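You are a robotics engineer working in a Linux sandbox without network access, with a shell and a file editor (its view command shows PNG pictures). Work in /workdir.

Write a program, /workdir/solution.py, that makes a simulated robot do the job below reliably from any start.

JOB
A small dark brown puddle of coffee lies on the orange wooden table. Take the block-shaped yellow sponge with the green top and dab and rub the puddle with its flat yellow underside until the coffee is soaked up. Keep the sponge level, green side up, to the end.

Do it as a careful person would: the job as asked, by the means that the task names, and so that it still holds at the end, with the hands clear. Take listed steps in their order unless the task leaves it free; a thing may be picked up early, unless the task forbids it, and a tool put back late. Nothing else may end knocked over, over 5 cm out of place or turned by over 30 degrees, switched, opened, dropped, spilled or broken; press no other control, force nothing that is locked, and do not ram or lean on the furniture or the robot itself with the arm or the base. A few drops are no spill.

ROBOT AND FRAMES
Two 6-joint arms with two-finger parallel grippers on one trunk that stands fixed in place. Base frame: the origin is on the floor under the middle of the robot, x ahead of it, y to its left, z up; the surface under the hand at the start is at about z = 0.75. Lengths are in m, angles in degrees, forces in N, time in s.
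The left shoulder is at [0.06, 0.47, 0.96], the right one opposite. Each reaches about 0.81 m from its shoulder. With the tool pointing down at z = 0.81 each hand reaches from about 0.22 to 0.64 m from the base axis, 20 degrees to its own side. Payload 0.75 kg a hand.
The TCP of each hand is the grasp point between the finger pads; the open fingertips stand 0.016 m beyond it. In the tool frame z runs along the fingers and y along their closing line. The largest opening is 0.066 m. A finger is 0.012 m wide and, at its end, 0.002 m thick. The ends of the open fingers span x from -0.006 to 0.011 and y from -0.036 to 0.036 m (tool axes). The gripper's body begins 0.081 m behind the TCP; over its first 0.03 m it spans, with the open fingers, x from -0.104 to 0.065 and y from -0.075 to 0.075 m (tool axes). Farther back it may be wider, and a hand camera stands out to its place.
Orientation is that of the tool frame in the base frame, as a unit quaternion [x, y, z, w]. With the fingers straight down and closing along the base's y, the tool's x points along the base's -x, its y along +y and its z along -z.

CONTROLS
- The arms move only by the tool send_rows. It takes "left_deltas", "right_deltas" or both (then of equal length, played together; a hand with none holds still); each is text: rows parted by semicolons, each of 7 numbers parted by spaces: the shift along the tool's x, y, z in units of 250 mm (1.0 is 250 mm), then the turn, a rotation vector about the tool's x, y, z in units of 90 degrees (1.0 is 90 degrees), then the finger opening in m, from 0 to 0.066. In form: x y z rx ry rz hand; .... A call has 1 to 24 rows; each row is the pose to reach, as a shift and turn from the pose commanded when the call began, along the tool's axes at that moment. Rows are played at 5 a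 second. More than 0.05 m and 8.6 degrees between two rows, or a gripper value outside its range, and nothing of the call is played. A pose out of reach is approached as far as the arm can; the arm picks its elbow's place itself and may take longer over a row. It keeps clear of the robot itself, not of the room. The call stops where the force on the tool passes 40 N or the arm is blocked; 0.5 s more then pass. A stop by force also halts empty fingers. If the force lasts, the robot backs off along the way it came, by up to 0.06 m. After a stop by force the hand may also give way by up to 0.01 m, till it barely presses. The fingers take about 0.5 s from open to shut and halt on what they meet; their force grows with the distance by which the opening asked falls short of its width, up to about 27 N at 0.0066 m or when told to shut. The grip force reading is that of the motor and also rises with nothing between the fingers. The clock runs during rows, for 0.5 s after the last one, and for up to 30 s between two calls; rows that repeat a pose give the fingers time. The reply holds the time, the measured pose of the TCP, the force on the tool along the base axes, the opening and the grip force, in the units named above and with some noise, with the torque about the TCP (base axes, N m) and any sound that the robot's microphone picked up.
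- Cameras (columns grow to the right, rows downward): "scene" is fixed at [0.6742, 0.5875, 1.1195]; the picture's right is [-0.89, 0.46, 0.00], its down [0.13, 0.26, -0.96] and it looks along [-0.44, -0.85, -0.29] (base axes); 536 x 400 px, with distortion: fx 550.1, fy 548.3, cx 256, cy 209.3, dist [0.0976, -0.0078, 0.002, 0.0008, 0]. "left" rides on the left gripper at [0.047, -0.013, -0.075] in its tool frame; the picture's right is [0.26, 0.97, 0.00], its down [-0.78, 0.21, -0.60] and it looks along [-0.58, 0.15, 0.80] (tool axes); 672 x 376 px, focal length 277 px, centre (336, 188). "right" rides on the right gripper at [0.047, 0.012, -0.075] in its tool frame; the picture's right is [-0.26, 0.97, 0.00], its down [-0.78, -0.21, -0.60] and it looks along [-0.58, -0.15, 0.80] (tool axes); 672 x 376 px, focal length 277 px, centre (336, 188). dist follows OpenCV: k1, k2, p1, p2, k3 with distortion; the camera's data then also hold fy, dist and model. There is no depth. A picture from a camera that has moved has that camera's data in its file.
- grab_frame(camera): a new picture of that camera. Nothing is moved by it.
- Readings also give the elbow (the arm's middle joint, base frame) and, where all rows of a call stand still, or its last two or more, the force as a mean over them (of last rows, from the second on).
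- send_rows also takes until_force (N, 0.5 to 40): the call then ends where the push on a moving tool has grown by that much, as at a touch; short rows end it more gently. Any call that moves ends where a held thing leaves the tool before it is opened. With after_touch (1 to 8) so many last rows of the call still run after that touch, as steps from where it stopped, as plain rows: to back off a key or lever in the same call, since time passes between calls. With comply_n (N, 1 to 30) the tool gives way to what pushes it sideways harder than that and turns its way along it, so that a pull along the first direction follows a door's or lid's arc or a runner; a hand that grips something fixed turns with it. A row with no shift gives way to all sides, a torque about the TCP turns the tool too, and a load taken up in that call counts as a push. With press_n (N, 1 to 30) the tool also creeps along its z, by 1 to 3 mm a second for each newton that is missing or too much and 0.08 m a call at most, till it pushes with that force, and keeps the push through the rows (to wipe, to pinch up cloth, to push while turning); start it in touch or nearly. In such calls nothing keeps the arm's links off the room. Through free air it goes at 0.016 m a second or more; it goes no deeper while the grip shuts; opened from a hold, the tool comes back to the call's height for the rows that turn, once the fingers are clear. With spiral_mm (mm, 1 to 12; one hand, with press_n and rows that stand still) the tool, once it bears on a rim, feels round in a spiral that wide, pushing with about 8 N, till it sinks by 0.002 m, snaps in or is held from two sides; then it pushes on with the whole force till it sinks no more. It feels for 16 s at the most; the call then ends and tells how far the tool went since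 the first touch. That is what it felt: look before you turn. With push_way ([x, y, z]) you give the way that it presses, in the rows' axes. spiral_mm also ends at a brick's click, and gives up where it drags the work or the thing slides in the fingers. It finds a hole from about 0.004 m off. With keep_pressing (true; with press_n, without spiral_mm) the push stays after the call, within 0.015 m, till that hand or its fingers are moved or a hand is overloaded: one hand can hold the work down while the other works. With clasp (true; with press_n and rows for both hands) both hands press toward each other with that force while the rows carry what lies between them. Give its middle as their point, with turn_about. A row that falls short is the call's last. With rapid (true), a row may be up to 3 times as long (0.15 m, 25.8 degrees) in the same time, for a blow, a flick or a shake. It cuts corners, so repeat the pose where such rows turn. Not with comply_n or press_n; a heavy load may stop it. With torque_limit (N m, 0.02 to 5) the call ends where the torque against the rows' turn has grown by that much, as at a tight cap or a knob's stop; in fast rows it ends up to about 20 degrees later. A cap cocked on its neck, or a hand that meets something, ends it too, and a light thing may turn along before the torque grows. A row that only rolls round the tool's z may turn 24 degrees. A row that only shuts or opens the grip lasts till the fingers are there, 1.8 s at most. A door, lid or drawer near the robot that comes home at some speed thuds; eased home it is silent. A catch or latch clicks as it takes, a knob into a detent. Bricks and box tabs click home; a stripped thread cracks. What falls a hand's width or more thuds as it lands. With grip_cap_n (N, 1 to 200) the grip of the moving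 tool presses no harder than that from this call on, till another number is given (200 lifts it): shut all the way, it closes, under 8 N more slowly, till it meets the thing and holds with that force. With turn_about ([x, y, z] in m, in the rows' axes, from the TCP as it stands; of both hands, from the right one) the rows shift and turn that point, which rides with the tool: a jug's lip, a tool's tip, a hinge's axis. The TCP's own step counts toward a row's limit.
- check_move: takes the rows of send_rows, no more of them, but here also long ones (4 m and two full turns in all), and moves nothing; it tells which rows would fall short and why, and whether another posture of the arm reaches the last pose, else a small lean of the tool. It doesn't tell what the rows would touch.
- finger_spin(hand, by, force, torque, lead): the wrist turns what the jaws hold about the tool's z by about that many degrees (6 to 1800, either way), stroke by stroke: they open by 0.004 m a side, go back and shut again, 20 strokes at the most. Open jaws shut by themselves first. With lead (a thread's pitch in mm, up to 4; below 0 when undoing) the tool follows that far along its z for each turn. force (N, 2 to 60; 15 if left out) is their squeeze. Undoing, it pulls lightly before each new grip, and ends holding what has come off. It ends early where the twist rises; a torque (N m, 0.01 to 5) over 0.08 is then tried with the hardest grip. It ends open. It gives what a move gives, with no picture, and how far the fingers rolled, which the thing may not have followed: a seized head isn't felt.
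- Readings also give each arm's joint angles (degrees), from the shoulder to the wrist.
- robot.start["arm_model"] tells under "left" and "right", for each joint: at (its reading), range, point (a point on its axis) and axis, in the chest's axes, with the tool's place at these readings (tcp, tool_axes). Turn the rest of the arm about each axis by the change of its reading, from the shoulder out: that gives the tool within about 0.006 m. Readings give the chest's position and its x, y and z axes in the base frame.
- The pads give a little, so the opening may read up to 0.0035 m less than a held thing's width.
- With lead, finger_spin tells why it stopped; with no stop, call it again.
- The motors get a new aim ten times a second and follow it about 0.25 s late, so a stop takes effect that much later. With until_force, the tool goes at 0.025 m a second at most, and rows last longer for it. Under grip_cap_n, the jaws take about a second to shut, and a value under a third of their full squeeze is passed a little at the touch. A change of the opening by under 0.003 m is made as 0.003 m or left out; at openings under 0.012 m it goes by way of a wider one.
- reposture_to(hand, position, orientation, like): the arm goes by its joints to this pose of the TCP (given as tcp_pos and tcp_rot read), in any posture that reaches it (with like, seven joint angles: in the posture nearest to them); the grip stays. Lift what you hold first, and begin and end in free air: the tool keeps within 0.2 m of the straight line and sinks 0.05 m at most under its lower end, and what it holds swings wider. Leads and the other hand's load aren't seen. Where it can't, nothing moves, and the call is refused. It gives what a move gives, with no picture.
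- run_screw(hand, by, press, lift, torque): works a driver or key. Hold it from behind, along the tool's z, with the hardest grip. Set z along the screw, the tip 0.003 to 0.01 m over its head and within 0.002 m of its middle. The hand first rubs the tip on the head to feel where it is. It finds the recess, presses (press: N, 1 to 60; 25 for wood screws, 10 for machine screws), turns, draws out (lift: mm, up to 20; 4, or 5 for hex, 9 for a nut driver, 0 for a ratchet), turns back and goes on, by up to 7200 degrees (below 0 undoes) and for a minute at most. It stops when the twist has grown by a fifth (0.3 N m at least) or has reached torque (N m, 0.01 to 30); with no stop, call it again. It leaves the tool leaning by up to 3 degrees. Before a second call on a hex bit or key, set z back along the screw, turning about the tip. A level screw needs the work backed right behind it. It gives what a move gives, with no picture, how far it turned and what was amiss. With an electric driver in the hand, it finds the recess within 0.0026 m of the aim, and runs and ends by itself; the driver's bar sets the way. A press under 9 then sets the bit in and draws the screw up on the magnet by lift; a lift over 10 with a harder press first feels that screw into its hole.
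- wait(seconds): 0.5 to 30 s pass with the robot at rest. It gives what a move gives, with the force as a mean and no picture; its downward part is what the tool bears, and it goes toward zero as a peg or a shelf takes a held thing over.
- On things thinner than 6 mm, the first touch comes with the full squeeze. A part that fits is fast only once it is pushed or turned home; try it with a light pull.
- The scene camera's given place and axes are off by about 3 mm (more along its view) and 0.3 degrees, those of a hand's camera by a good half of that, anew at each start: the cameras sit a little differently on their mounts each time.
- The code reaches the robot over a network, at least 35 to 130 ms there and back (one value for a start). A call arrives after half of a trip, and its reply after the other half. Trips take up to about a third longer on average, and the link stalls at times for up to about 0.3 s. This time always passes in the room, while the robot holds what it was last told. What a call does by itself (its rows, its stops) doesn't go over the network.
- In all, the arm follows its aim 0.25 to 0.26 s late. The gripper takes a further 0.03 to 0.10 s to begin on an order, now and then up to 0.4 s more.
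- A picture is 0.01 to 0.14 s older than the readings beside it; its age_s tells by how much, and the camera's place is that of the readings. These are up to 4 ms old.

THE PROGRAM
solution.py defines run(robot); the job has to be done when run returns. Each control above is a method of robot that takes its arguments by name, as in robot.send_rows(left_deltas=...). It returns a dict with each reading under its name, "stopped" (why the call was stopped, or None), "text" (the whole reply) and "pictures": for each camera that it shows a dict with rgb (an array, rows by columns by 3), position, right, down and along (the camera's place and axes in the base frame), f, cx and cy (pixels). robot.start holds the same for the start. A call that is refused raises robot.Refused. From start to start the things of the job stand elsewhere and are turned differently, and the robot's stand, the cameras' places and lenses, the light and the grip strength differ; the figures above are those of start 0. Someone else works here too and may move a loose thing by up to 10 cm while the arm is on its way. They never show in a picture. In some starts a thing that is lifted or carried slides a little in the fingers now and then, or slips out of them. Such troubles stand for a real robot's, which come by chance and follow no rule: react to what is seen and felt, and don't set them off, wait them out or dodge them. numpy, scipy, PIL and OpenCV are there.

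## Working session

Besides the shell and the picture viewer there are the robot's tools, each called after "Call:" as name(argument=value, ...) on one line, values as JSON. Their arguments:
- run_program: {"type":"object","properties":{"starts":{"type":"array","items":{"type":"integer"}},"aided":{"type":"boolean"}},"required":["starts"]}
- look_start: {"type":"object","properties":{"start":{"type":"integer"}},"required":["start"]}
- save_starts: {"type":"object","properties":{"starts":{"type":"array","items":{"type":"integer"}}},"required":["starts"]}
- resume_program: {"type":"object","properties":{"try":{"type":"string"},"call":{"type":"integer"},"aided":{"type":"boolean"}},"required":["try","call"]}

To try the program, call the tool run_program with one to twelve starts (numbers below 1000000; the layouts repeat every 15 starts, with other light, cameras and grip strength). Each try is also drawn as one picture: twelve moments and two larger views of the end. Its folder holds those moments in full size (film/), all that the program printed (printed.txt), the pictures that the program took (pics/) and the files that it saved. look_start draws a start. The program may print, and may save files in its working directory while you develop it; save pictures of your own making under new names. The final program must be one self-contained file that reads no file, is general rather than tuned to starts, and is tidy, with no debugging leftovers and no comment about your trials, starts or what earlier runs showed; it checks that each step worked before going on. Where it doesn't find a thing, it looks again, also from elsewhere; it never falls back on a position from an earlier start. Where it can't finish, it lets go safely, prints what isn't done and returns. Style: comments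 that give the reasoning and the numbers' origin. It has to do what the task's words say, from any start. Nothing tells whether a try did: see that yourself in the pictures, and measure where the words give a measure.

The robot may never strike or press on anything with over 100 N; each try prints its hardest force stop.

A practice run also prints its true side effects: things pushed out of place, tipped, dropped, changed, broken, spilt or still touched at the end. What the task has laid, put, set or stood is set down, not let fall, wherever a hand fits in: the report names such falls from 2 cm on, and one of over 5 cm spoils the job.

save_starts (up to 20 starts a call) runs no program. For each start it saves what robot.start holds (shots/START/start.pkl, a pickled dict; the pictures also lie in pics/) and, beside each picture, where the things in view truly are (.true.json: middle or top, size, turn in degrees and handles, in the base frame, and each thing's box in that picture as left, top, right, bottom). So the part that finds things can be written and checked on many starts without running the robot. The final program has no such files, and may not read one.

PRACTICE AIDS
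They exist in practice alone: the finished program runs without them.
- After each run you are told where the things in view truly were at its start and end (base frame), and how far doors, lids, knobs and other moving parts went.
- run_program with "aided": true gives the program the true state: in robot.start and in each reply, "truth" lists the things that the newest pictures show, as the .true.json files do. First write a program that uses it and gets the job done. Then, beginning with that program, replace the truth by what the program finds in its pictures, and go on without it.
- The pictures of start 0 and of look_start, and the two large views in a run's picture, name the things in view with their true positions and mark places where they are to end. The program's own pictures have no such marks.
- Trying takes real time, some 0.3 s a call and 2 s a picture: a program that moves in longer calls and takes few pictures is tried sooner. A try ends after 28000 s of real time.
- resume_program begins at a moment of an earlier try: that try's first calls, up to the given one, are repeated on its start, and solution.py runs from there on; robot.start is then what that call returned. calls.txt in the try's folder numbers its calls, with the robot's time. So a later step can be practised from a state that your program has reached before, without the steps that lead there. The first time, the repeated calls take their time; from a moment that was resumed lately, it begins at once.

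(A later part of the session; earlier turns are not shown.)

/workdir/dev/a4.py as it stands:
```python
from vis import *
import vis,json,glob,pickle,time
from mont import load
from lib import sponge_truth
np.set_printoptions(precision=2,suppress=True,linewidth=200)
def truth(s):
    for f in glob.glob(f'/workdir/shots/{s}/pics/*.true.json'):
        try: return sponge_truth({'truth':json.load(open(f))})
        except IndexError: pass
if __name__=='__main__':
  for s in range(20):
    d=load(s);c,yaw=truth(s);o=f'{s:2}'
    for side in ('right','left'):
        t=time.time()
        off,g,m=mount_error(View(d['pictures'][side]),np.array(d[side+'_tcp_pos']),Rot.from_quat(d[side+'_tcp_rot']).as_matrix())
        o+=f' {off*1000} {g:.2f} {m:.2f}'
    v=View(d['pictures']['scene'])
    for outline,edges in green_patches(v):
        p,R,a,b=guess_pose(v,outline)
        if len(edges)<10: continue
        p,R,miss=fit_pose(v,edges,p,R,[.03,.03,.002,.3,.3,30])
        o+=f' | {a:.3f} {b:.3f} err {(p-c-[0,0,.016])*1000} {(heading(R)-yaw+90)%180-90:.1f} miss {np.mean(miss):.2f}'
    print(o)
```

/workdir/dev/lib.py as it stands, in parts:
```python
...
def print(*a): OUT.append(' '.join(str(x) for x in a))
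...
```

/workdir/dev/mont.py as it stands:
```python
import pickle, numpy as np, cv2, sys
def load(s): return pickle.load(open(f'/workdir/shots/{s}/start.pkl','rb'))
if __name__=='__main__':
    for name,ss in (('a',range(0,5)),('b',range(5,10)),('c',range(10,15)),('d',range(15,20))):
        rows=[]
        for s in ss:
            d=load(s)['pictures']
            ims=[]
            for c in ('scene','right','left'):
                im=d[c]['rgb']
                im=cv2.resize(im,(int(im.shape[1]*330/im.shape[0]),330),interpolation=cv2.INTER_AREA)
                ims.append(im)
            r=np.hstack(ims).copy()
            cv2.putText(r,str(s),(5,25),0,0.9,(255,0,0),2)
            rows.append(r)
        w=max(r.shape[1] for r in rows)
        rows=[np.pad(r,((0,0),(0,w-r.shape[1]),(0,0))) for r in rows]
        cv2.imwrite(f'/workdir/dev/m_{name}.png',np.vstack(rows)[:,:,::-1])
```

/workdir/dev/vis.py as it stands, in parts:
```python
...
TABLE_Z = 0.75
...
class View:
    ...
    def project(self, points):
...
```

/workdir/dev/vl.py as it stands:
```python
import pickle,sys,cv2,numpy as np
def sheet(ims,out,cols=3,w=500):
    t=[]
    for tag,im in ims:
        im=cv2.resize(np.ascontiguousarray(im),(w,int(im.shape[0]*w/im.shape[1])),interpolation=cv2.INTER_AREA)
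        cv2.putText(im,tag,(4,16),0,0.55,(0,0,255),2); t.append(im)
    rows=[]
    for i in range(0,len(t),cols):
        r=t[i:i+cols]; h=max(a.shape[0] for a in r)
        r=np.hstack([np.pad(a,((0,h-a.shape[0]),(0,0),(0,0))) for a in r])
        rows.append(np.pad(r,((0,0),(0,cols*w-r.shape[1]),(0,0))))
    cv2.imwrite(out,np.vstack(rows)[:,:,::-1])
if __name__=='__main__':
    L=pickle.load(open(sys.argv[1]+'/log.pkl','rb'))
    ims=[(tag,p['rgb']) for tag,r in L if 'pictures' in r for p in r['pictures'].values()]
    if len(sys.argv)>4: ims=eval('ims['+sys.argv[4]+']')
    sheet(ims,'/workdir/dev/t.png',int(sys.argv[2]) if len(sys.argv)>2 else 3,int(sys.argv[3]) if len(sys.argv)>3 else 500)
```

View /workdir/dev/m_a.png

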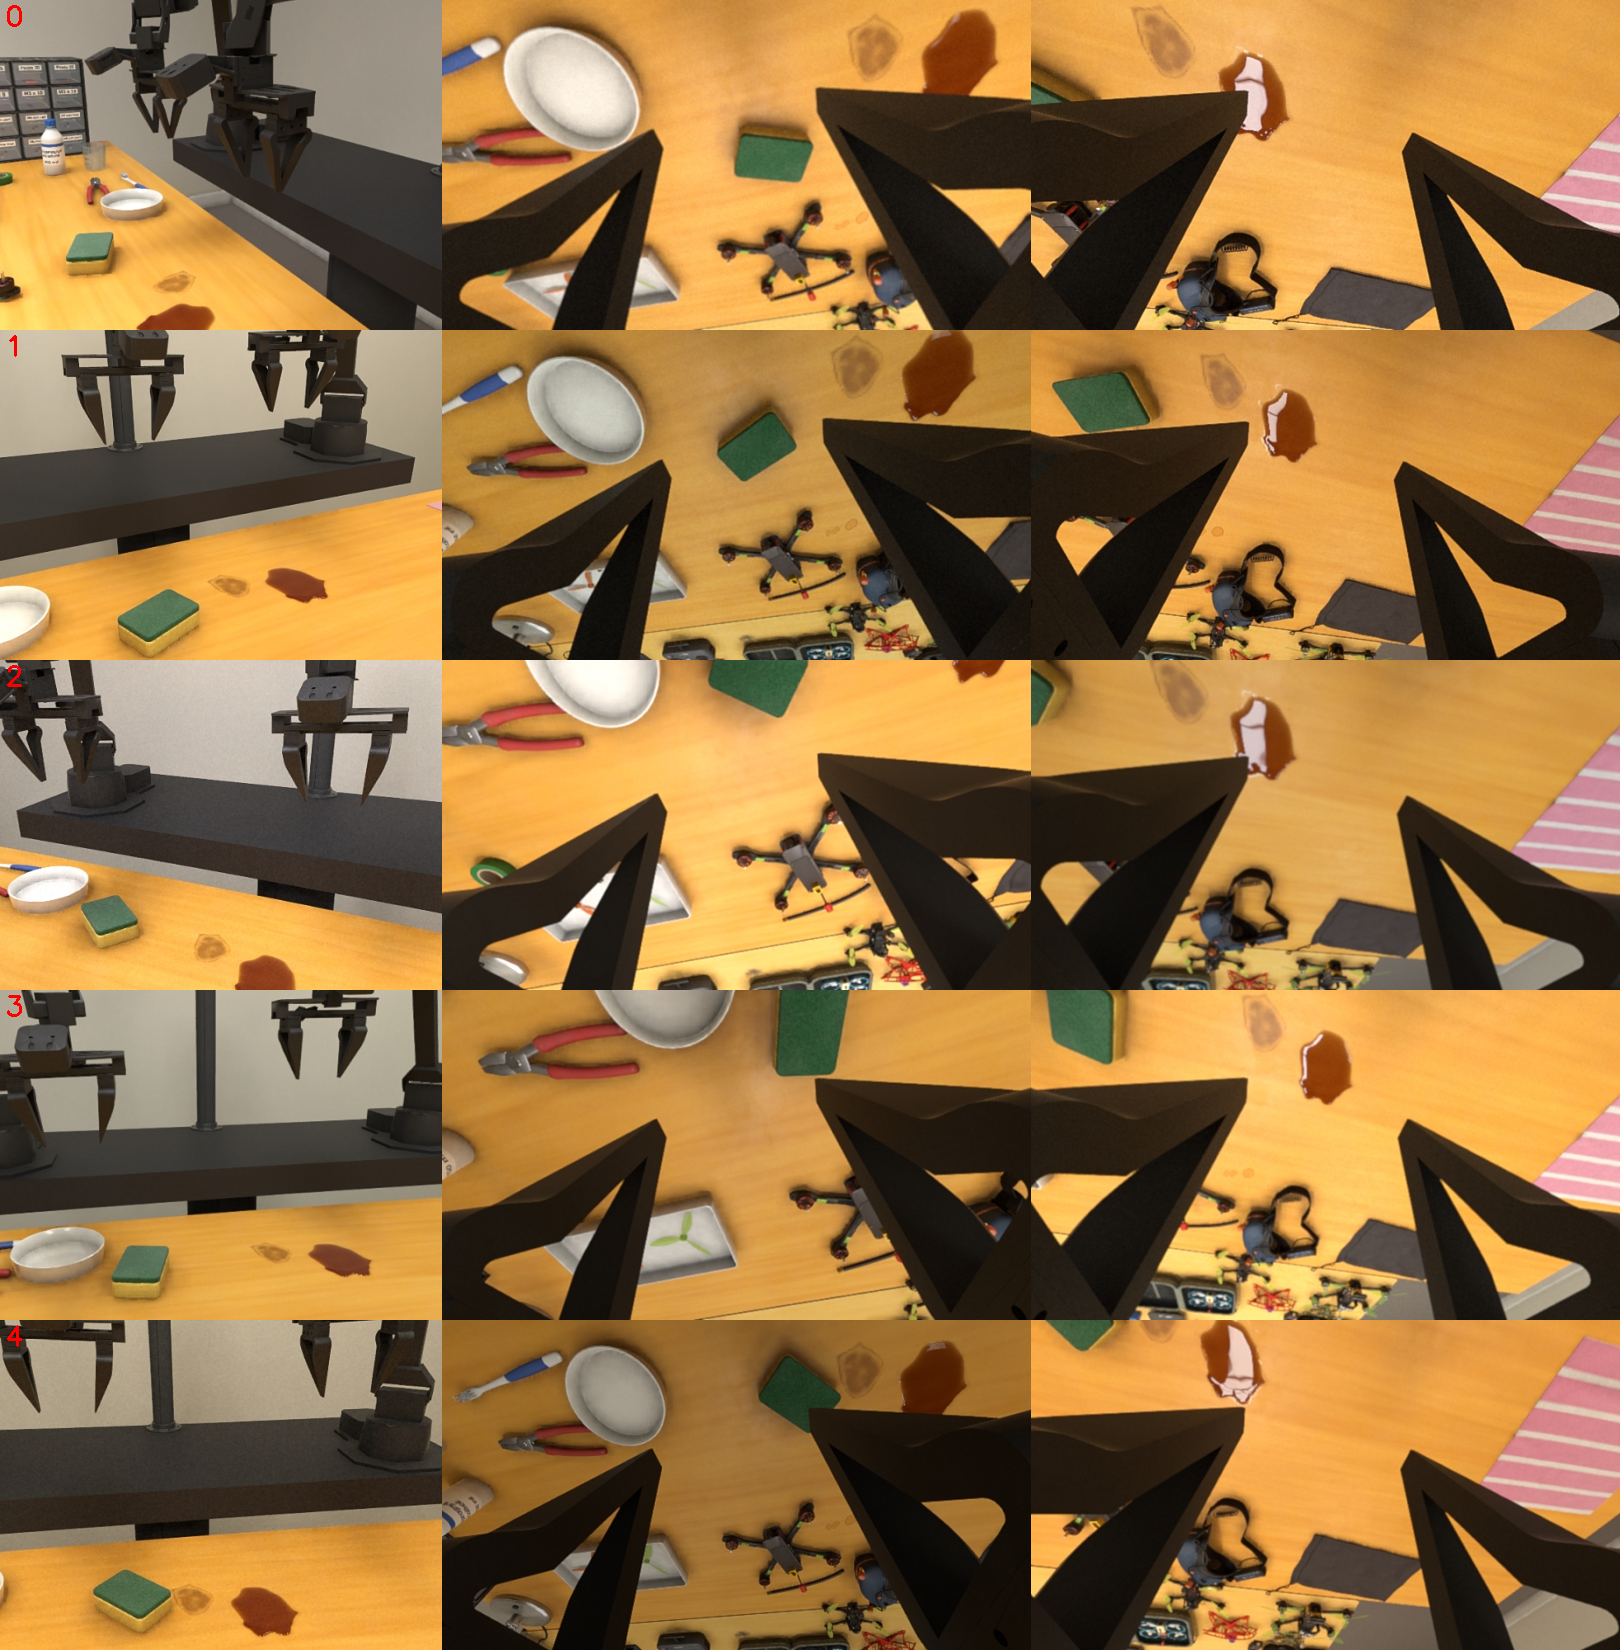

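```bash
cd /workdir; ls runs/009_start13 runs/009_start13/pics | head -50; cat runs/009_start13/out.txt | cut -c1-260 | head -150; cat runs/009_start13/calls.txt | tail -5
```

```text
runs/009_start13:
calls.txt
film
film.png
log.pkl
out.txt
pics
printed.txt
solution.py

runs/009_start13/pics:
000_left.json
000_left.png
000_right.json
000_right.png
000_scene.json
000_scene.png
005_left.json
005_left.png
009_left.json
009_left.png
020_left.json
020_left.png
022_left.json
022_left.png
025_left.json
025_left.png
031_scene.json
031_scene.png
034_scene.json
034_scene.png
038_scene.json
038_scene.png
040_left.json
040_left.png
044_scene.json
044_scene.png
048_scene.json
048_scene.png
050_scene.json
050_scene.png
052_scene.json
052_scene.png
053_left.json
053_left.png
056_scene.json
056_scene.png
057_right.json
057_right.png
 t=2.8 pos=[ 0.3307 -0.2779  0.9975] err=[ 0.7  2.1 -2.5] rerr=[-0.8  1.1 -0.1] F=[12.3, 9.4, 3.4] w=0.0659 g=0.2 stop=None q=[35.4, -3.0, 0.0, 105.6, 0.0, 78.8, -34.6]
go t=5.6 pos=[ 0.3766 -0.0228  0.8634] err=[-0.5  4.8  0.9] rerr=[0.8 0.5 0.4] F=[-12.2, 19.9, 1.9] w=0.0659 g=0.1 stop=None q=[57.9, 40.2, 0.0, 68.9, -2.1, 52.5, 5.4]
     miss [-5.6 -1.4 -7.1] [ 0.3 -1.5 -0.1]
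go t=6.7 pos=[ 0.3756 -0.023   0.8347] err=[ 1.4 -0.4  7.3] rerr=[ 0.1 -0.2 -0.3] F=[3.7, -4.8, 6.5] w=0.0659 g=0.0 stop=None q=[57.9, 42.3, 0.0, 70.8, -2.2, 48.4, 5.6]
     miss [-5.9 -0.5 -6.7] [ 0.2 -1.4 -0.2]
  LOOK survey tips [-45.1  38.8  33.6] [-40.3 -26.9  37.5] rel [-3.5  1.4  4.1] fit 0.16 ([0.401, -0.058, 0.766], 0.782, [0.767, 0.753, 0.753, 0.753]) w 0.0659 0.0
go t=8.0 pos=[ 0.4012 -0.0588  0.8235] err=[-2.5  2.4  1.3] rerr=[ 0.6  0.3 -0.2] F=[-18.8, 24.2, 1.1] w=0.0659 g=0.0 stop=None q=[54.6, 52.9, 0.0, 53.2, 10.0, 55.1, -6.4]
     miss [-3.  -0.2 -2. ] [-0.2 -0.5  0. ]
go t=9.0 pos=[ 0.4029 -0.0599  0.8155] err=[-1.6  2.1  3.2] rerr=[ 0.5  0.4 -0.1] F=[-7.6, 11.2, 4.5] w=0.0659 g=0.0 stop=None q=[54.6, 53.9, 0.0, 53.0, 9.8, 54.1, -6.4]
     miss [-0.6 -0.1 -0.8] [ 0.  -0.1 -0. ]
go t=10.0 pos=[ 0.403  -0.0606  0.81  ] err=[-0.4 -0.4  5.6] rerr=[-0.  -0.1 -0.2] F=[4.6, -7.7, 5.1] w=0.0659 g=0.1 stop=None q=[54.6, 54.2, 0.0, 53.5, 10.2, 52.9, -6.8]
     miss [ 0.2  0.6 -0.6] [-0.1  0.3 -0. ]
  LOOK near tips [ 6.2 35.4  7.9] [  5.6 -29.3  21.1] rel [-11.5  -0.   -0.6] fit 0.19 ([0.401, -0.058, 0.766], 0.782, [0.767, 0.753, 0.753, 0.753]) w 0.0659 0.1
go t=11.0 pos=[ 0.4037 -0.0568  0.8006] err=[-2.1 -1.6  6.7] rerr=[-0.1 -0.1 -0.5] F=[2.2, -4.0, 4.8] w=0.0659 g=0.0 stop=None q=[54.6, 54.4, 0.0, 55.0, 9.4, 51.3, -6.1]
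     miss [-0.6  0.7  0.3] [ 0.  -0.1  0. ]
go t=11.9 pos=[ 0.4052 -0.0563  0.7937] err=[-3.7  2.9  0.2] rerr=[ 1.   0.4 -0.2] F=[-16.4, 22.0, 3.6] w=0.0659 g=0.1 stop=None q=[54.4, 55.1, 0.0, 54.8, 9.6, 50.9, -6.5]
     miss [-0.5 -0.5 -0.5] [ 0.1 -0.2  0. ]
go t=14.5 pos=[ 0.3999 -0.062   0.7945] err=[ -1.2   5.5 -20.7] rerr=[ 2.   1.3 -0.2] F=[13.0, -18.4, -4.9] w=0.0659 g=0.1 stop=None q=[55.2, 55.1, 0.0, 54.8, 9.2, 50.3, -5.5]
     miss [ 1.9 -1.7  0.3] [ 0.1  0.2 -0. ]
go t=15.4 pos=[ 0.3948 -0.0628  0.7902] err=[ -1.6   6.3 -22.3] rerr=[ 2.1  1.4 -0.2] F=[13.1, -18.5, -5.8] w=0.0659 g=0.1 stop=None q=[56.8, 55.1, 0.0, 55.3, 4.3, 49.7, -2.0]
     miss [-0.9 -0.4 -1.1] [-0.  -0.1 -0. ]
go t=16.4 pos=[ 0.3928 -0.0662  0.7907] err=[0.2 2.8 0.4] rerr=[ 0.6  0.4 -0.1] F=[-4.8, 9.7, 2.7] w=0.0659 g=0.1 stop=None q=[58.4, 55.1, 0.0, 55.3, -1.0, 49.2, 1.7]
     miss [1.7 0.1 0.8] [-0.   0.3  0.1]
go t=17.3 pos=[ 0.3896 -0.0667  0.7886] err=[1.1 1.  4.3] rerr=[-0.   0.2 -0.1] F=[-4.8, 10.0, 4.0] w=0.0659 g=0.1 stop=None q=[59.9, 55.4, 0.0, 55.2, -6.2, 49.6, 5.4]
     miss [ 0.5 -0.   1.4] [-0.1  0.1  0.2]
go t=18.5 pos=[ 0.3904 -0.0669  0.7826] err=[-0.5  0.8  5. ] rerr=[ 0.3  0.  -0. ] F=[-0.1, 0.2, 5.2] w=0.0659 g=0.1 stop=None q=[60.0, 56.0, 0.0, 55.3, -6.7, 48.8, 5.6]
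     miss [ 1.4 -0.2  2.1] [ 0.3  0.3 -0. ]
go t=19.6 pos=[ 0.3905 -0.0674  0.7771] err=[-1.3  0.6  4.5] rerr=[ 0.5 -0.  -0.1] F=[-3.0, 4.1, 5.4] w=0.0659 g=0.1 stop=None q=[60.0, 56.6, 0.0, 55.3, -6.6, 48.1, 5.6]
     miss [2.  0.4 2.5] [0.2 0.3 0. ]
  LOOK in tips [  3.4  33.4 -20.6] [  2.5 -32.6 -21.7] rel [ 0.9  0.  -0.7] fit 0.43 ([0.395, -0.062, 0.766], 0.782, [0.779, 0.779, 0.753, 0.779]) w 0.0659 0.1
go t=20.6 pos=[ 0.3896 -0.0667  0.7754] err=[-0.7 -1.2  5.4] rerr=[-0.1 -0.1 -0.2] F=[-1.6, 3.4, 4.8] w=0.0659 g=0.0 stop=None q=[59.9, 56.6, 0.0, 55.6, -6.4, 47.9, 5.5]
     miss [0.4 0.9 1.3] [-0.   0.2  0. ]
  LOOK seated tips [  2.2  33.2 -22.5] [  1.3 -32.8 -23.7] rel [ 1.   0.1 -0.8] fit 0.45 ([0.395, -0.062, 0.766], 0.782, [0.779, 0.779, 0.753, 0.779]) w 0.0659 0.0
 t=22.4 pos=[ 0.3895 -0.0662  0.7748] err=[-0.8 -0.7  4.8] rerr=[-0.1 -0.1 -0.2] F=[1.3, -1.9, 5.9] w=0.048 g=5.5 stop=None q=[59.9, 56.6, 0.0, 55.6, -6.4, 47.9, 5.5]
  LOOK closed tips [  0.1  33.  -21.6] [  0.6 -32.9 -23.2] rel [1.4 2.1 0.5] fit 3.54 ([0.395, -0.062, 0.766], 0.782, [0.753, 0.779, 0.769, 0.753]) w 0.048 5.5
go t=23.7 pos=[ 0.3891 -0.066   0.7959] err=[ -4.8   8.  -29.3] rerr=[ 2.5  1.6 -0. ] F=[-1.0, -0.5, -9.1] w=0.0477 g=5.4 stop=None q=[59.9, 54.5, 0.0, 55.4, -6.0, 50.3, 5.1]
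     miss [-1.7  0.5 -3.5] [-0.1 -0.2  0.1]
go t=25.6 pos=[0.403  0.0907 0.7929] err=[ -4.3   2.  -14.7] rerr=[ 1.4  1.3 -0.2] F=[11.0, -15.2, -8.2] w=0.0477 g=5.1 stop=None q=[49.0, 33.5, 0.0, 97.8, -6.3, 28.1, 2.4]
     miss [1.6 0.9 2.8] [-0.2  0.4 -0.1]
go t=26.6 pos=[0.4027 0.0926 0.7812] err=[-3.1  2.   3.2] rerr=[ 0.5  0.4 -0.3] F=[-7.6, 10.1, 5.2] w=0.0477 g=5.1 stop=None q=[49.0, 34.9, 0.0, 97.8, -6.7, 27.4, 3.1]
     miss [-0.9  0.1  0.8] [-0.1 -0.3  0.2]
go t=27.9 pos=[0.4036 0.0917 0.7756] err=[-1.1  0.5  5.4] rerr=[0.1 0.2 0. ] F=[-4.8, 5.0, 6.4] w=0.0477 g=5.3 stop=None q=[49.0, 35.7, 0.0, 97.8, -7.1, 26.2, 3.5]
     miss [ 0.4 -0.1  0.7] [0.  0.1 0.3]
LOOK dab0 ([0.41, 0.098, 0.766], 0.783, [0.779, 0.779, 0.754, 0.753]) 0.0007999999999999119 [-4.8, 5.0, 6.4]
go t=29.1 pos=[0.4044 0.0909 0.8008] err=[ -6.1   6.7 -19.3] rerr=[ 2.2  2.  -0.1] F=[-1.9, 2.1, -9.8] w=0.0477 g=5.9 stop=None q=[49.0, 32.8, 0.0, 97.0, -6.2, 30.1, 2.6]
     miss [ 1.1 -0.1 -0.2] [-0.1 -0.2  0.1]
go t=30.9 pos=[0.4832 0.186  0.8015] err=[ -5.9   2.  -11.7] rerr=[ 0.9  1.6 -0.2] F=[0.9, -2.1, -5.4] w=0.0477 g=5.1 stop=None q=[34.9, 32.2, 0.0, 98.0, -5.6, 29.3, 2.0]
     miss [-0.5  0.9  2.1] [-0.4  0.2  0.2]
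LOOK after dab0 ([0.489, 0.192, 0.792], 0.808, [0.779, 0.779, 0.804, 0.778])
go t=32.7 pos=[0.4039 0.0917 0.7911] err=[-2.3  3.8  3.5] rerr=[0.4 0.5 0.1] F=[-10.5, 13.0, 5.3] w=0.0477 g=4.9 stop=None q=[48.9, 33.8, 0.0, 97.6, -6.6, 28.3, 3.0]
     miss [ 0.8 -0.3  1.1] [0.  0.1 0.3]
go t=33.7 pos=[0.4031 0.0919 0.7807] err=[ 0.8 -1.5  7.8] rerr=[-0.5 -0.2 -0.1] F=[3.8, -3.8, 5.5] w=0.0477 g=4.9 stop=None q=[49.0, 35.0, 0.0, 98.0, -6.8, 26.6, 2.9]
     miss [-0.3  0.3  0. ] [-0.1  0.2 -0.1]
go t=35.0 pos=[0.4045 0.0913 0.773 ] err=[-2.2  2.6  5.4] rerr=[ 0.3  0.3 -0.2] F=[-11.9, 14.0, 9.6] w=0.048 g=5.7 stop=None q=[49.0, 36.2, 0.0, 97.5, -7.3, 26.1, 3.4]
     miss [ 1.7 -0.6  1.7] [ 0.1  0.1 -0.1]
LOOK dab4 ([0.41, 0.098, 0.766], 0.782, [0.779, 0.779, 0.753, 0.753]) -0.0018000000000000238 [-11.9, 14.0, 9.6]
  LOOK pressed tips [ 65.6  39.8 -32.8] [ 70.3 -24.4 -47.4] rel [11.7 23.9  6.8] fit 10.07 ([0.411, 0.097, 0.766], 0.782, [0.779, 0.779, 0.753, 0.753]) w 0.048 5.7
go t=38.9 pos=[0.4047 0.0904 0.798 ] err=[ -6.8   6.7 -18.6] rerr=[2.2 2.  0.1] F=[0.3, -0.8, -9.2] w=0.0477 g=5.1 stop=None q=[49.0, 33.3, 0.0, 96.7, -6.3, 30.2, 2.3]
     miss [ 0.8  0.4 -0.3] [ 0.  -0.5  0. ]
go t=40.6 pos=[0.484  0.1849 0.8018] err=[ -5.2   1.5 -11.9] rerr=[ 0.8  1.5 -0.3] F=[7.1, -6.2, -6.4] w=0.0477 g=4.9 stop=None q=[35.0, 32.4, 0.0, 97.7, -5.5, 29.5, 1.7]
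     miss [0.8 1.3 1.9] [-0.4  0.3 -0. ]
LOOK after dab4 ([0.489, 0.191, 0.792], 0.808, [0.779, 0.779, 0.779, 0.779])
go t=42.6 pos=[0.3696 0.0644 0.7875] err=[-1.4  3.8  1.9] rerr=[0.2 0.4 0.1] F=[-10.0, 15.8, 3.6] w=0.0477 g=5.2 stop=None q=[53.9, 34.1, 0.0, 97.8, -6.7, 28.0, 2.9]
     miss [-1.5 -0.8 -2. ] [ 0.1 -0.1  0.1]
go t=43.6 pos=[0.3694 0.0641 0.7809] err=[-0.9  3.1  3.4] rerr=[0.2 0.3 0.1] F=[-5.5, 8.3, 6.3] w=0.0477 g=5.2 stop=None q=[54.0, 35.0, 0.0, 97.7, -7.1, 27.3, 3.4]
     miss [-0.5 -0.6  0.3] [ 0.1 -0.1  0.1]
go t=45.1 pos=[0.3696 0.0629 0.7733] err=[-0.6  2.   5.9] rerr=[0.1 0.3 0.2] F=[-6.1, 9.2, 7.7] w=0.048 g=5.7 stop=None q=[54.0, 36.1, 0.0, 97.6, -7.4, 26.0, 3.7]
     miss [ 1.4 -0.3  2.1] [0.  0.  0.2]
LOOK rub ([0.376, 0.069, 0.766], 0.782, [0.779, 0.779, 0.753, 0.753]) -0.0015000000000000568 [-6.1, 9.2, 7.7]
go t=47.7 pos=[0.4315 0.1187 0.773 ] err=[-3.  -4.8  7.9] rerr=[-0.5 -0.1 -0.4] F=[-9.2, 5.6, 6.6] w=0.0477 g=5.4 stop=None q=[44.5, 36.0, 0.0, 97.9, -6.5, 25.6, 2.8]
     miss [1.5 5.6 2.2] [-0.5  0.3 -0.4]
LOOK rub ([0.437, 0.124, 0.766], 0.782, [0.754, 0.779, 0.778, 0.753]) -0.0018000000000000238 [-9.2, 5.6, 6.6]
go t=50.6 pos=[0.373  0.0643 0.7731] err=[3.1 4.1 5.2] rerr=[-0.  -0.   0.3] F=[-5.3, 11.3, 6.1] w=0.0477 g=4.6 stop=None q=[53.6, 36.2, 0.0, 97.5, -7.5, 25.9, 3.5]
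     miss [ 1.9 -3.8  1.5] [0.3 0.2 0.1]
LOOK rub ([0.381, 0.071, 0.766], 0.783, [0.779, 0.754, 0.753, 0.778]) -0.0017000000000000348 [-5.3, 11.3, 6.1]
  LOOK rubbed tips [-25.3  -0.3   5.9] [40.7 -1.6  5.6] rel [ 11.9 -11.7  88.3] fit 2.01 ([0.381, 0.071, 0.766], 0.783, [0.779, 0.754, 0.753, 0.778]) w 0.0477 4.6
go t=51.9 pos=[0.3733 0.0618 0.7991] err=[ -5.8   6.9 -19.4] rerr=[ 2.2  1.7 -0.1] F=[-1.3, 2.1, -10.2] w=0.0477 g=5.4 stop=None q=[53.7, 33.3, 0.0, 96.6, -6.3, 29.8, 2.1]
     miss [2.5 1.1 0.2] [-0.1 -0.1 -0.2]
go t=53.9 pos=[0.4814 0.1845 0.8039] err=[ -7.4   2.6 -11.6] rerr=[ 0.9  1.7 -0.3] F=[-6.9, 4.0, -5.8] w=0.0477 g=4.3 stop=None q=[35.1, 31.9, 0.0, 98.2, -5.1, 29.5, 1.7]
     miss [-0.1  3.   4.7] [-0.6  0.2  0.3]
LOOK after rub ([0.487, 0.19, 0.794], 0.81, [0.781, 0.807, 0.806, 0.781])
47 50.7 s grab_frame
48 51.9 s send_rows
49 53.9 s send_rows
50 53.9 s grab_frame
51 54.0 s grab_frame
```

```bash
cd /workdir/dev; python vl.py ../runs/009_start13 4 450
```

```text
(no output)
```

View /workdir/dev/t.png

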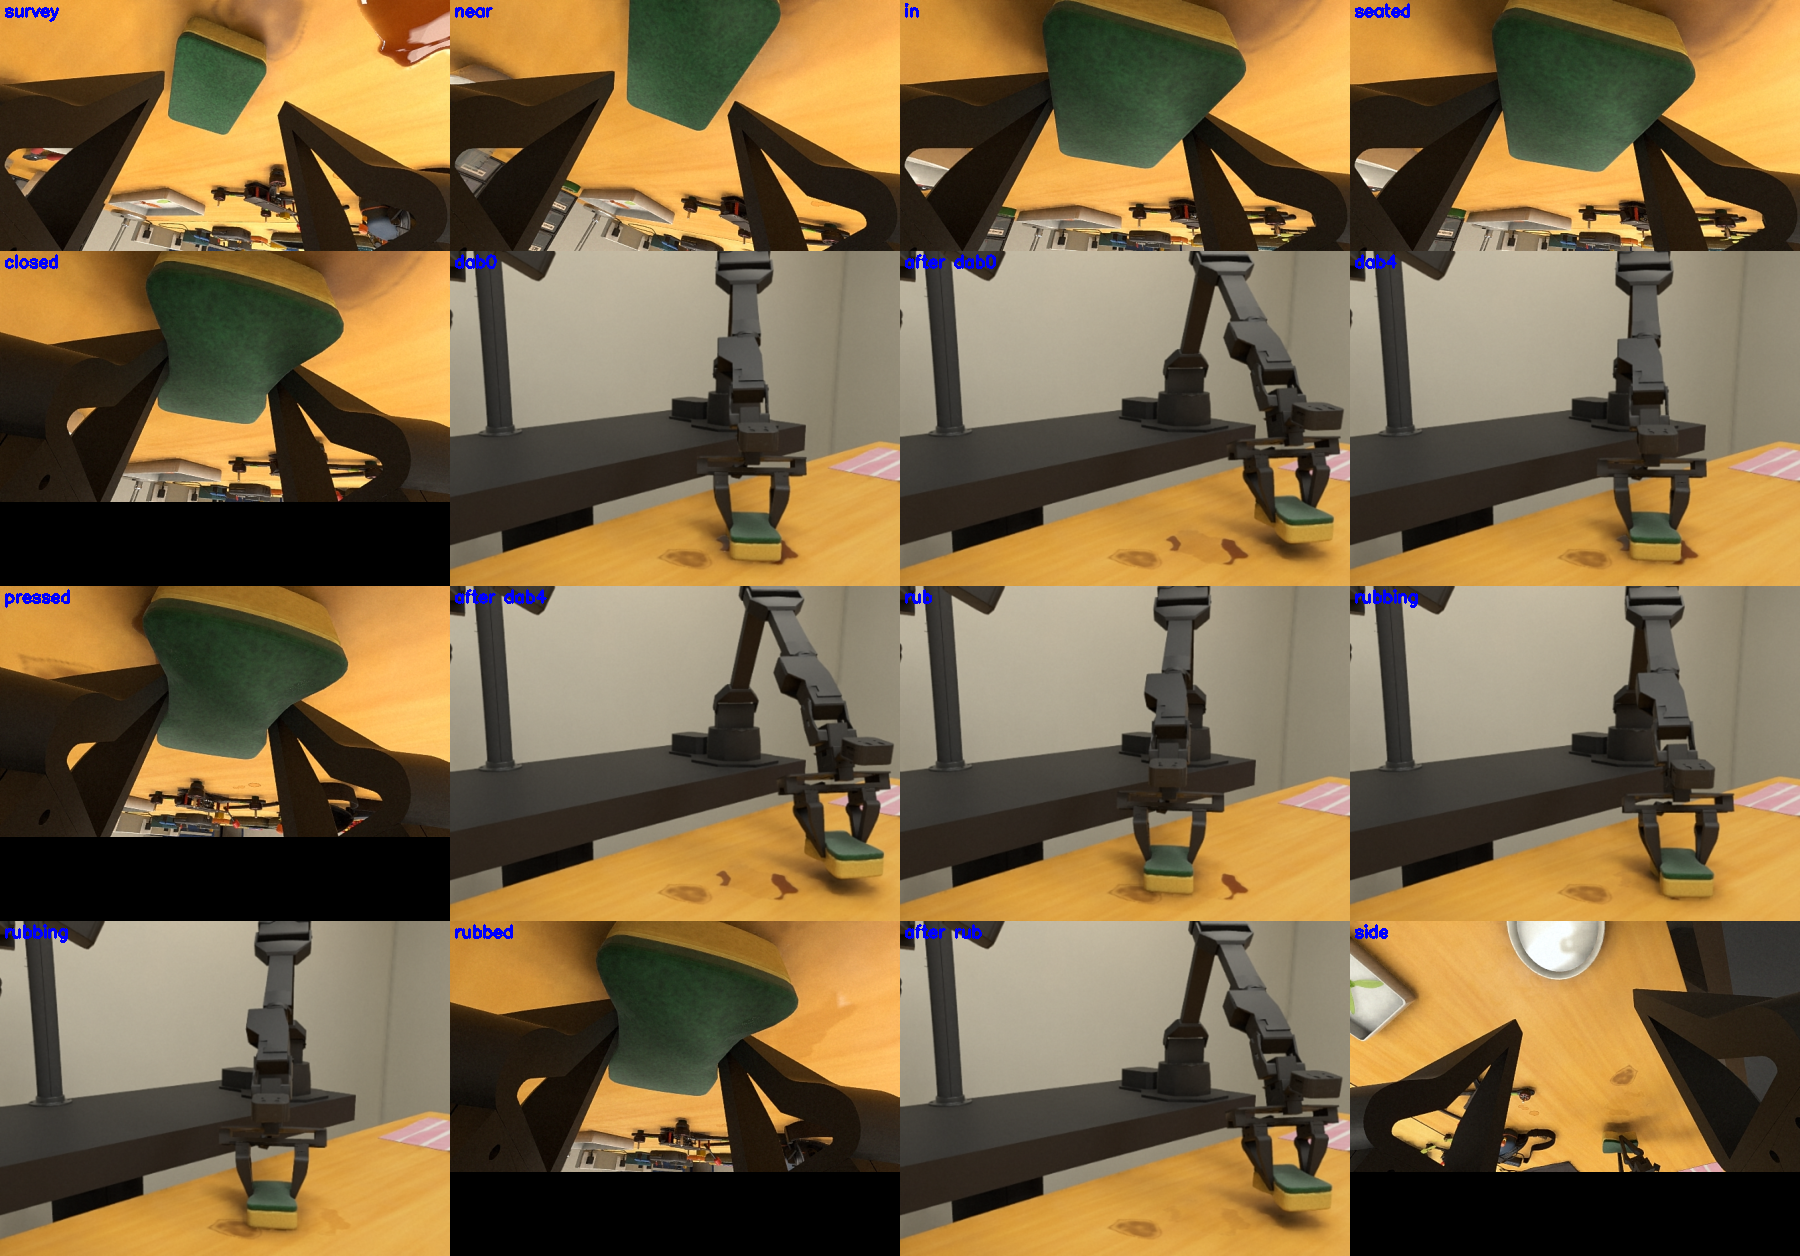

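```bash
cd /workdir/dev; cat a5.py; echo; cat a6.py; python - <<'E'
from a4 import *
from lib import *
import builtins
d=load(0)
for side in ('left','right'):
    m=d['arm_model'][side]
    for k,v in m.items(): builtins.print(side,k,np.round(np.array(v),3).tolist())
for s in range(20):
    c,yaw=truth(s); d=load(s)
    C=np.array(d['chest position'])
    o=f'{s:2} c={c[:2]} yaw={(yaw+90)%180-90:6.1f} chest={C}'
    for side,sg in (('right',-1),('left',1)):
        sh=C+[0.06,sg*0.47,0]; v=(c-sh)[:2]; a=np.degrees(np.arctan2(v[1],v[0]))
        o+=f' | {side} r={np.hypot(*v):.3f} rad={a:5.1f} off={(yaw-a+90)%180-90:6.1f}'
    builtins.print(o)
E
```

```text
from a4 import *
D=[]
for s in range(20):
    d=load(s);c,yaw=truth(s)
    v=View(d['pictures']['scene'])
    o,e=max(green_patches(v),key=lambda p:len(p[0]))
    D.append((v,e,c+[0,0,.016],turn('z',yaw)))
def res(x):
    m=green_layer(*x[:5]/1000);r=[]
    for i,(v,e,p,R) in enumerate(D):
        d=x[5+3*i:8+3*i]
        r.append(outside_by(v,p+d/1000,R,e,m)/0.4*0.5); r.append(d/3)
    return np.concatenate(r)
x=np.r_[90,60,7,2,7,np.zeros(60)]
f=least_squares(res,x,diff_step=None,x_scale=1);print(f.x[:5],np.std(f.fun));print(f.x[5:].reshape(-1,3).mean(0),f.x[5:].reshape(-1,3).std(0))
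L=pickle.load(open('../runs/003_start0/log.pkl','rb'))
c,yaw=truth(0)
for m in (green_layer(),green_layer(*f.x[:5]/1000)):
  for tag,r in L:
    if 'right' in r.get('pictures',{}):
        v=View(r['pictures']['right']);P=green_patches(v)
        if not P: continue
        o,e=max(P,key=lambda p:len(p[0]))
        p,R,miss=fit_pose(v,e,c+[0,0,.016],turn('z',yaw),[.02,.02,.02,5,5,10],m)
        print(tag,(p-c-[0,0,.016])*1000,Rot.from_matrix(R@turn('z',-yaw)).as_rotvec(degrees=True),miss.mean().round(2),len(e))

from lib import *
from mont import load
import sys
st=load(int(sys.argv[2])); ch=Chain(st,'right')
L=pickle.load(open(sys.argv[1]+'/log.pkl','rb'))
np.set_printoptions(precision=2)
prev=None
from scipy.optimize import least_squares
for tag,r in L:
    if 'right_tcp_pos' in r and 'pictures' not in r: last=r;lt=tag
    if tag!='cmd': continue
    q=np.radians(np.array(last['right_joint angles'])[ch.keep])
    pm=np.array(last['right_tcp_pos']);Rm=Rot.from_quat(last['right_tcp_rot']).as_matrix()
    p,R,J=ch.fk(q)
    qc=ch.ik(r['cp'],r['cR'],q)
    if prev is not None: print(f'{lt:6} dq',np.degrees(q-prev),'c-m',np.degrees(qc-q),'fk-read',(p-pm)*1000)
    prev=q
left at [43.56, 19.82, 0.01, 80.68, -0.01, 80.35, 43.47]
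left range [[-175.0, 175.0], [-104.0, 70.0], [0.0, 0.0], [2.0, 178.0], [-175.0, 175.0], [-105.0, 126.0], [-175.0, 175.0]]
left point [[0.06, 0.47, -0.048], [0.06, 0.47, 0.0], [0.06, 0.47, 0.0], [0.174, 0.361, 0.262], [0.317, 0.226, 0.226], [0.388, 0.158, 0.207], [0.387, 0.159, 0.103]]
left axis [[0.0, 0.0, -1.0], [0.689, 0.725, 0.0], [0.0, 0.0, 0.0], [0.689, 0.725, 0.0], [-0.712, 0.678, 0.182], [0.689, 0.725, 0.0], [0.011, -0.01, 1.0]]Traceback (most recent call last):
    return bound(*args, **kwds)
numpy._core._exceptions._UFuncOutputCastingError: Cannot cast ufunc 'multiply' output from dtype('float64') to dtype('bool') with casting rule 'same_kind'

During handling of the above exception, another exception occurred:

Traceback (most recent call last):
  File "<stdin>", line 7, in <module>
numpy._core._exceptions._UFuncOutputCastingError: Cannot cast ufunc 'multiply' output from dtype('float64') to dtype('bool') with casting rule 'same_kind'
```

```bash
cd /workdir/dev; python - <<'E'
from a4 import *
from lib import *
import builtins
d=load(0)
for k,v in d['arm_model']['right'].items(): builtins.print(k,v)
for s in range(20):
    c,yaw=truth(s); d=load(s)
    C=np.array(d['chest position'])
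    o=f'{s:2} c={c[:2]} yaw={(yaw+90)%180-90:6.1f} chest={C}'
    for side,sg in (('right',-1),('left',1)):
        sh=C+[0.06,sg*0.47,0]; v=(c-sh)[:2]; a=np.degrees(np.arctan2(v[1],v[0]))
        o+=f' | {side} r={np.hypot(*v):.3f} rad={a:5.1f} off={(yaw-a+90)%180-90:6.1f}'
    builtins.print(o)
E
```

```text
at [43.92, 21.1, 0.0, 78.98, 0.04, 80.6, 43.78]
range [[-175.0, 175.0], [-104.0, 70.0], [0.0, 0.0], [2.0, 178.0], [-175.0, 175.0], [-105.0, 126.0], [-175.0, 175.0]]
point [[0.06, -0.47, -0.0481], [0.06, -0.47, 0.0], [0.06, -0.47, 0.0], [0.1778, -0.3565, 0.2584], [0.3196, -0.2199, 0.2234], [0.3906, -0.1516, 0.2059], [0.3896, -0.1525, 0.1012]]
axis [[0.0, 0.0, 1.0], [-0.6937, 0.7203, 0.0], [0.0, 0.0, 0.0], [-0.6937, 0.7203, 0.0], [0.7091, 0.683, -0.1751], [-0.6936, 0.7204, 0.0006], [-0.0091, -0.0079, -0.9999]]
slides [False, False, False, False, False, False, False]
tcp [0.3888, -0.1532, 0.0062]
tool_axes [[-1.0, -0.0015, 0.0084], [-0.0016, 1.0, -0.0079], [-0.0083, -0.0079, -0.9999]]
 0 c=[ 0.53 -0.13] yaw=  67.7 chest=[-0.   -0.    0.96] | right r=0.576 rad= 36.0 off=  31.8 | left r=0.761 rad=-52.2 off= -60.0
 1 c=[ 0.44 -0.14] yaw= -67.0 chest=[-0.    0.    0.96] | right r=0.505 rad= 41.4 off=  71.6 | left r=0.715 rad=-58.0 off=  -9.0
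 2 c=[ 0.39 -0.22] yaw=  53.1 chest=[-0.    0.    0.96] | right r=0.420 rad= 37.2 off=  15.9 | left r=0.763 rad=-64.0 off= -62.8
 3 c=[ 0.42 -0.21] yaw= -14.2 chest=[-0.    0.    0.96] | right r=0.450 rad= 35.7 off= -49.9 | left r=0.769 rad=-61.7 off=  47.5
 4 c=[ 0.39 -0.08] yaw=  44.8 chest=[ 0.   -0.    0.96] | right r=0.508 rad= 49.8 off=  -5.0 | left r=0.642 rad=-59.3 off= -75.9
 5 c=[ 0.32 -0.17] yaw=  34.6 chest=[-0.   -0.    0.96] | right r=0.397 rad= 48.5 off= -13.9 | left r=0.695 rad=-67.7 off= -77.7
 6 c=[ 0.53 -0.25] yaw= -55.7 chest=[-0.    0.    0.96] | right r=0.515 rad= 25.3 off= -81.0 | left r=0.858 rad=-57.1 off=   1.4
 7 c=[ 0.34 -0.18] yaw= -69.4 chest=[0.   0.   0.96] | right r=0.407 rad= 45.5 off=  65.1 | left r=0.710 rad=-66.3 off=  -3.1
 8 c=[ 0.33 -0.15] yaw=  16.2 chest=[ 0.   -0.    0.96] | right r=0.414 rad= 49.8 off= -33.6 | left r=0.679 rad=-66.8 off=  83.0
 9 c=[ 0.34 -0.16] yaw= -83.0 chest=[-0.    0.    0.96] | right r=0.413 rad= 48.2 off=  48.8 | left r=0.689 rad=-66.5 off= -16.5
10 c=[ 0.33 -0.11] yaw=  62.7 chest=[0.   0.   0.96] | right r=0.455 rad= 52.9 off=   9.8 | left r=0.639 rad=-64.6 off= -52.7
11 c=[ 0.37 -0.1 ] yaw= -43.4 chest=[-0.   -0.    0.96] | right r=0.482 rad= 49.4 off=  87.2 | left r=0.654 rad=-61.3 off=  17.9
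12 c=[ 0.32 -0.2 ] yaw= -54.3 chest=[-0.   -0.    0.96] | right r=0.377 rad= 46.4 off=  79.4 | left r=0.716 rad=-68.7 off=  14.4
13 c=[ 0.4  -0.06] yaw= -53.4 chest=[ 0.   -0.    0.96] | right r=0.535 rad= 50.4 off=  76.2 | left r=0.628 rad=-57.2 off=   3.8
14 c=[ 0.4 -0.1] yaw=  55.4 chest=[0.   0.   0.96] | right r=0.507 rad= 47.7 off=   7.7 | left r=0.660 rad=-58.9 off= -65.7
15 c=[ 0.53 -0.13] yaw=  67.7 chest=[0.   0.   0.96] | right r=0.576 rad= 36.0 off=  31.8 | left r=0.761 rad=-52.3 off= -60.0
16 c=[ 0.44 -0.14] yaw= -67.0 chest=[-0.   -0.    0.96] | right r=0.505 rad= 41.4 off=  71.6 | left r=0.715 rad=-58.0 off=  -9.0
17 c=[ 0.39 -0.22] yaw=  53.1 chest=[ 0.   -0.    0.96] | right r=0.420 rad= 37.3 off=  15.9 | left r=0.763 rad=-64.0 off= -62.8
18 c=[ 0.42 -0.21] yaw= -14.2 chest=[-0.   -0.    0.96] | right r=0.450 rad= 35.8 off= -50.0 | left r=0.769 rad=-61.7 off=  47.5
19 c=[ 0.39 -0.08] yaw=  44.8 chest=[ 0.   -0.    0.96] | right r=0.508 rad= 49.8 off=  -5.0 | left r=0.642 rad=-59.3 off= -75.9
```

Call:
save_starts(starts=[20,21,22,23,24,25,26,27,28,29,30,31,32,33,34,35,36,37,38,39])

```text
shots/20: start.pkl, pics/000_scene.true.json, pics/000_right.true.json, pics/000_left.true.json
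shots/21: start.pkl, pics/000_scene.true.json, pics/000_right.true.json, pics/000_left.true.json
shots/22: start.pkl, pics/000_scene.true.json, pics/000_right.true.json, pics/000_left.true.json
shots/23: start.pkl, pics/000_scene.true.json, pics/000_right.true.json, pics/000_left.true.json
shots/24: start.pkl, pics/000_scene.true.json, pics/000_right.true.json, pics/000_left.true.json
shots/25: start.pkl, pics/000_scene.true.json, pics/000_right.true.json, pics/000_left.true.json
shots/26: start.pkl, pics/000_scene.true.json, pics/000_right.true.json, pics/000_left.true.json
shots/27: start.pkl, pics/000_scene.true.json, pics/000_right.true.json, pics/000_left.true.json
shots/28: start.pkl, pics/000_scene.true.json, pics/000_right.true.json, pics/000_left.true.json
shots/29: start.pkl, pics/000_scene.true.json, pics/000_right.true.json, pics/000_left.true.json
shots/30: start.pkl, pics/000_scene.true.json, pics/000_right.true.json, pics/000_left.true.json
shots/31: start.pkl, pics/000_scene.true.json, pics/000_right.true.json, pics/000_left.true.json
shots/32: start.pkl, pics/000_scene.true.json, pics/000_right.true.json, pics/000_left.true.json
shots/33: start.pkl, pics/000_scene.true.json, pics/000_right.true.json, pics/000_left.true.json
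shots/34: start.pkl, pics/000_scene.true.json, pics/000_right.true.json, pics/000_left.true.json
shots/35: start.pkl, pics/000_scene.true.json, pics/000_right.true.json, pics/000_left.true.json
shots/36: start.pkl, pics/000_scene.true.json, pics/000_right.true.json, pics/000_left.true.json
shots/37: start.pkl, pics/000_scene.true.json, pics/000_right.true.json, pics/000_left.true.json
shots/38: start.pkl, pics/000_scene.true.json, pics/000_right.true.json, pics/000_left.true.json
shots/39: start.pkl, pics/000_scene.true.json, pics/000_right.true.json, pics/000_left.true.json
```

```bash
cd /workdir/dev; cat > p1.py <<'E'
from vis import *
from mont import load
from vl import sheet
CELL=0.002
GRID=np.stack(np.meshgrid(np.arange(0.15,0.75,CELL),np.arange(-0.45,0.45,CELL),TABLE_Z,indexing='ij'),-1)[:,:,0]
def flat(v):
    px=v.project(GRID).astype(np.float32)
    h,w=v.rgb.shape[:2]
    seen=(px>=0).all(-1)&(px<=[w-1,h-1]).all(-1)
    return cv2.remap(v.rgb,px[...,0],px[...,1],cv2.INTER_LINEAR)*seen[...,None],seen
if __name__=='__main__':
    import sys
    ims=[]
    for s in range(20,40):
        d=load(s)
        for c in ('scene','right','left'):
            im,seen=flat(View(d['pictures'][c]))
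            ims.append((f'{s}{c[0]}',im[70:210,160:330][::-1,::-1].astype(np.uint8)))
    sheet(ims,'t.png',9,200)
E
python p1.py
```

```text
(no output)
```

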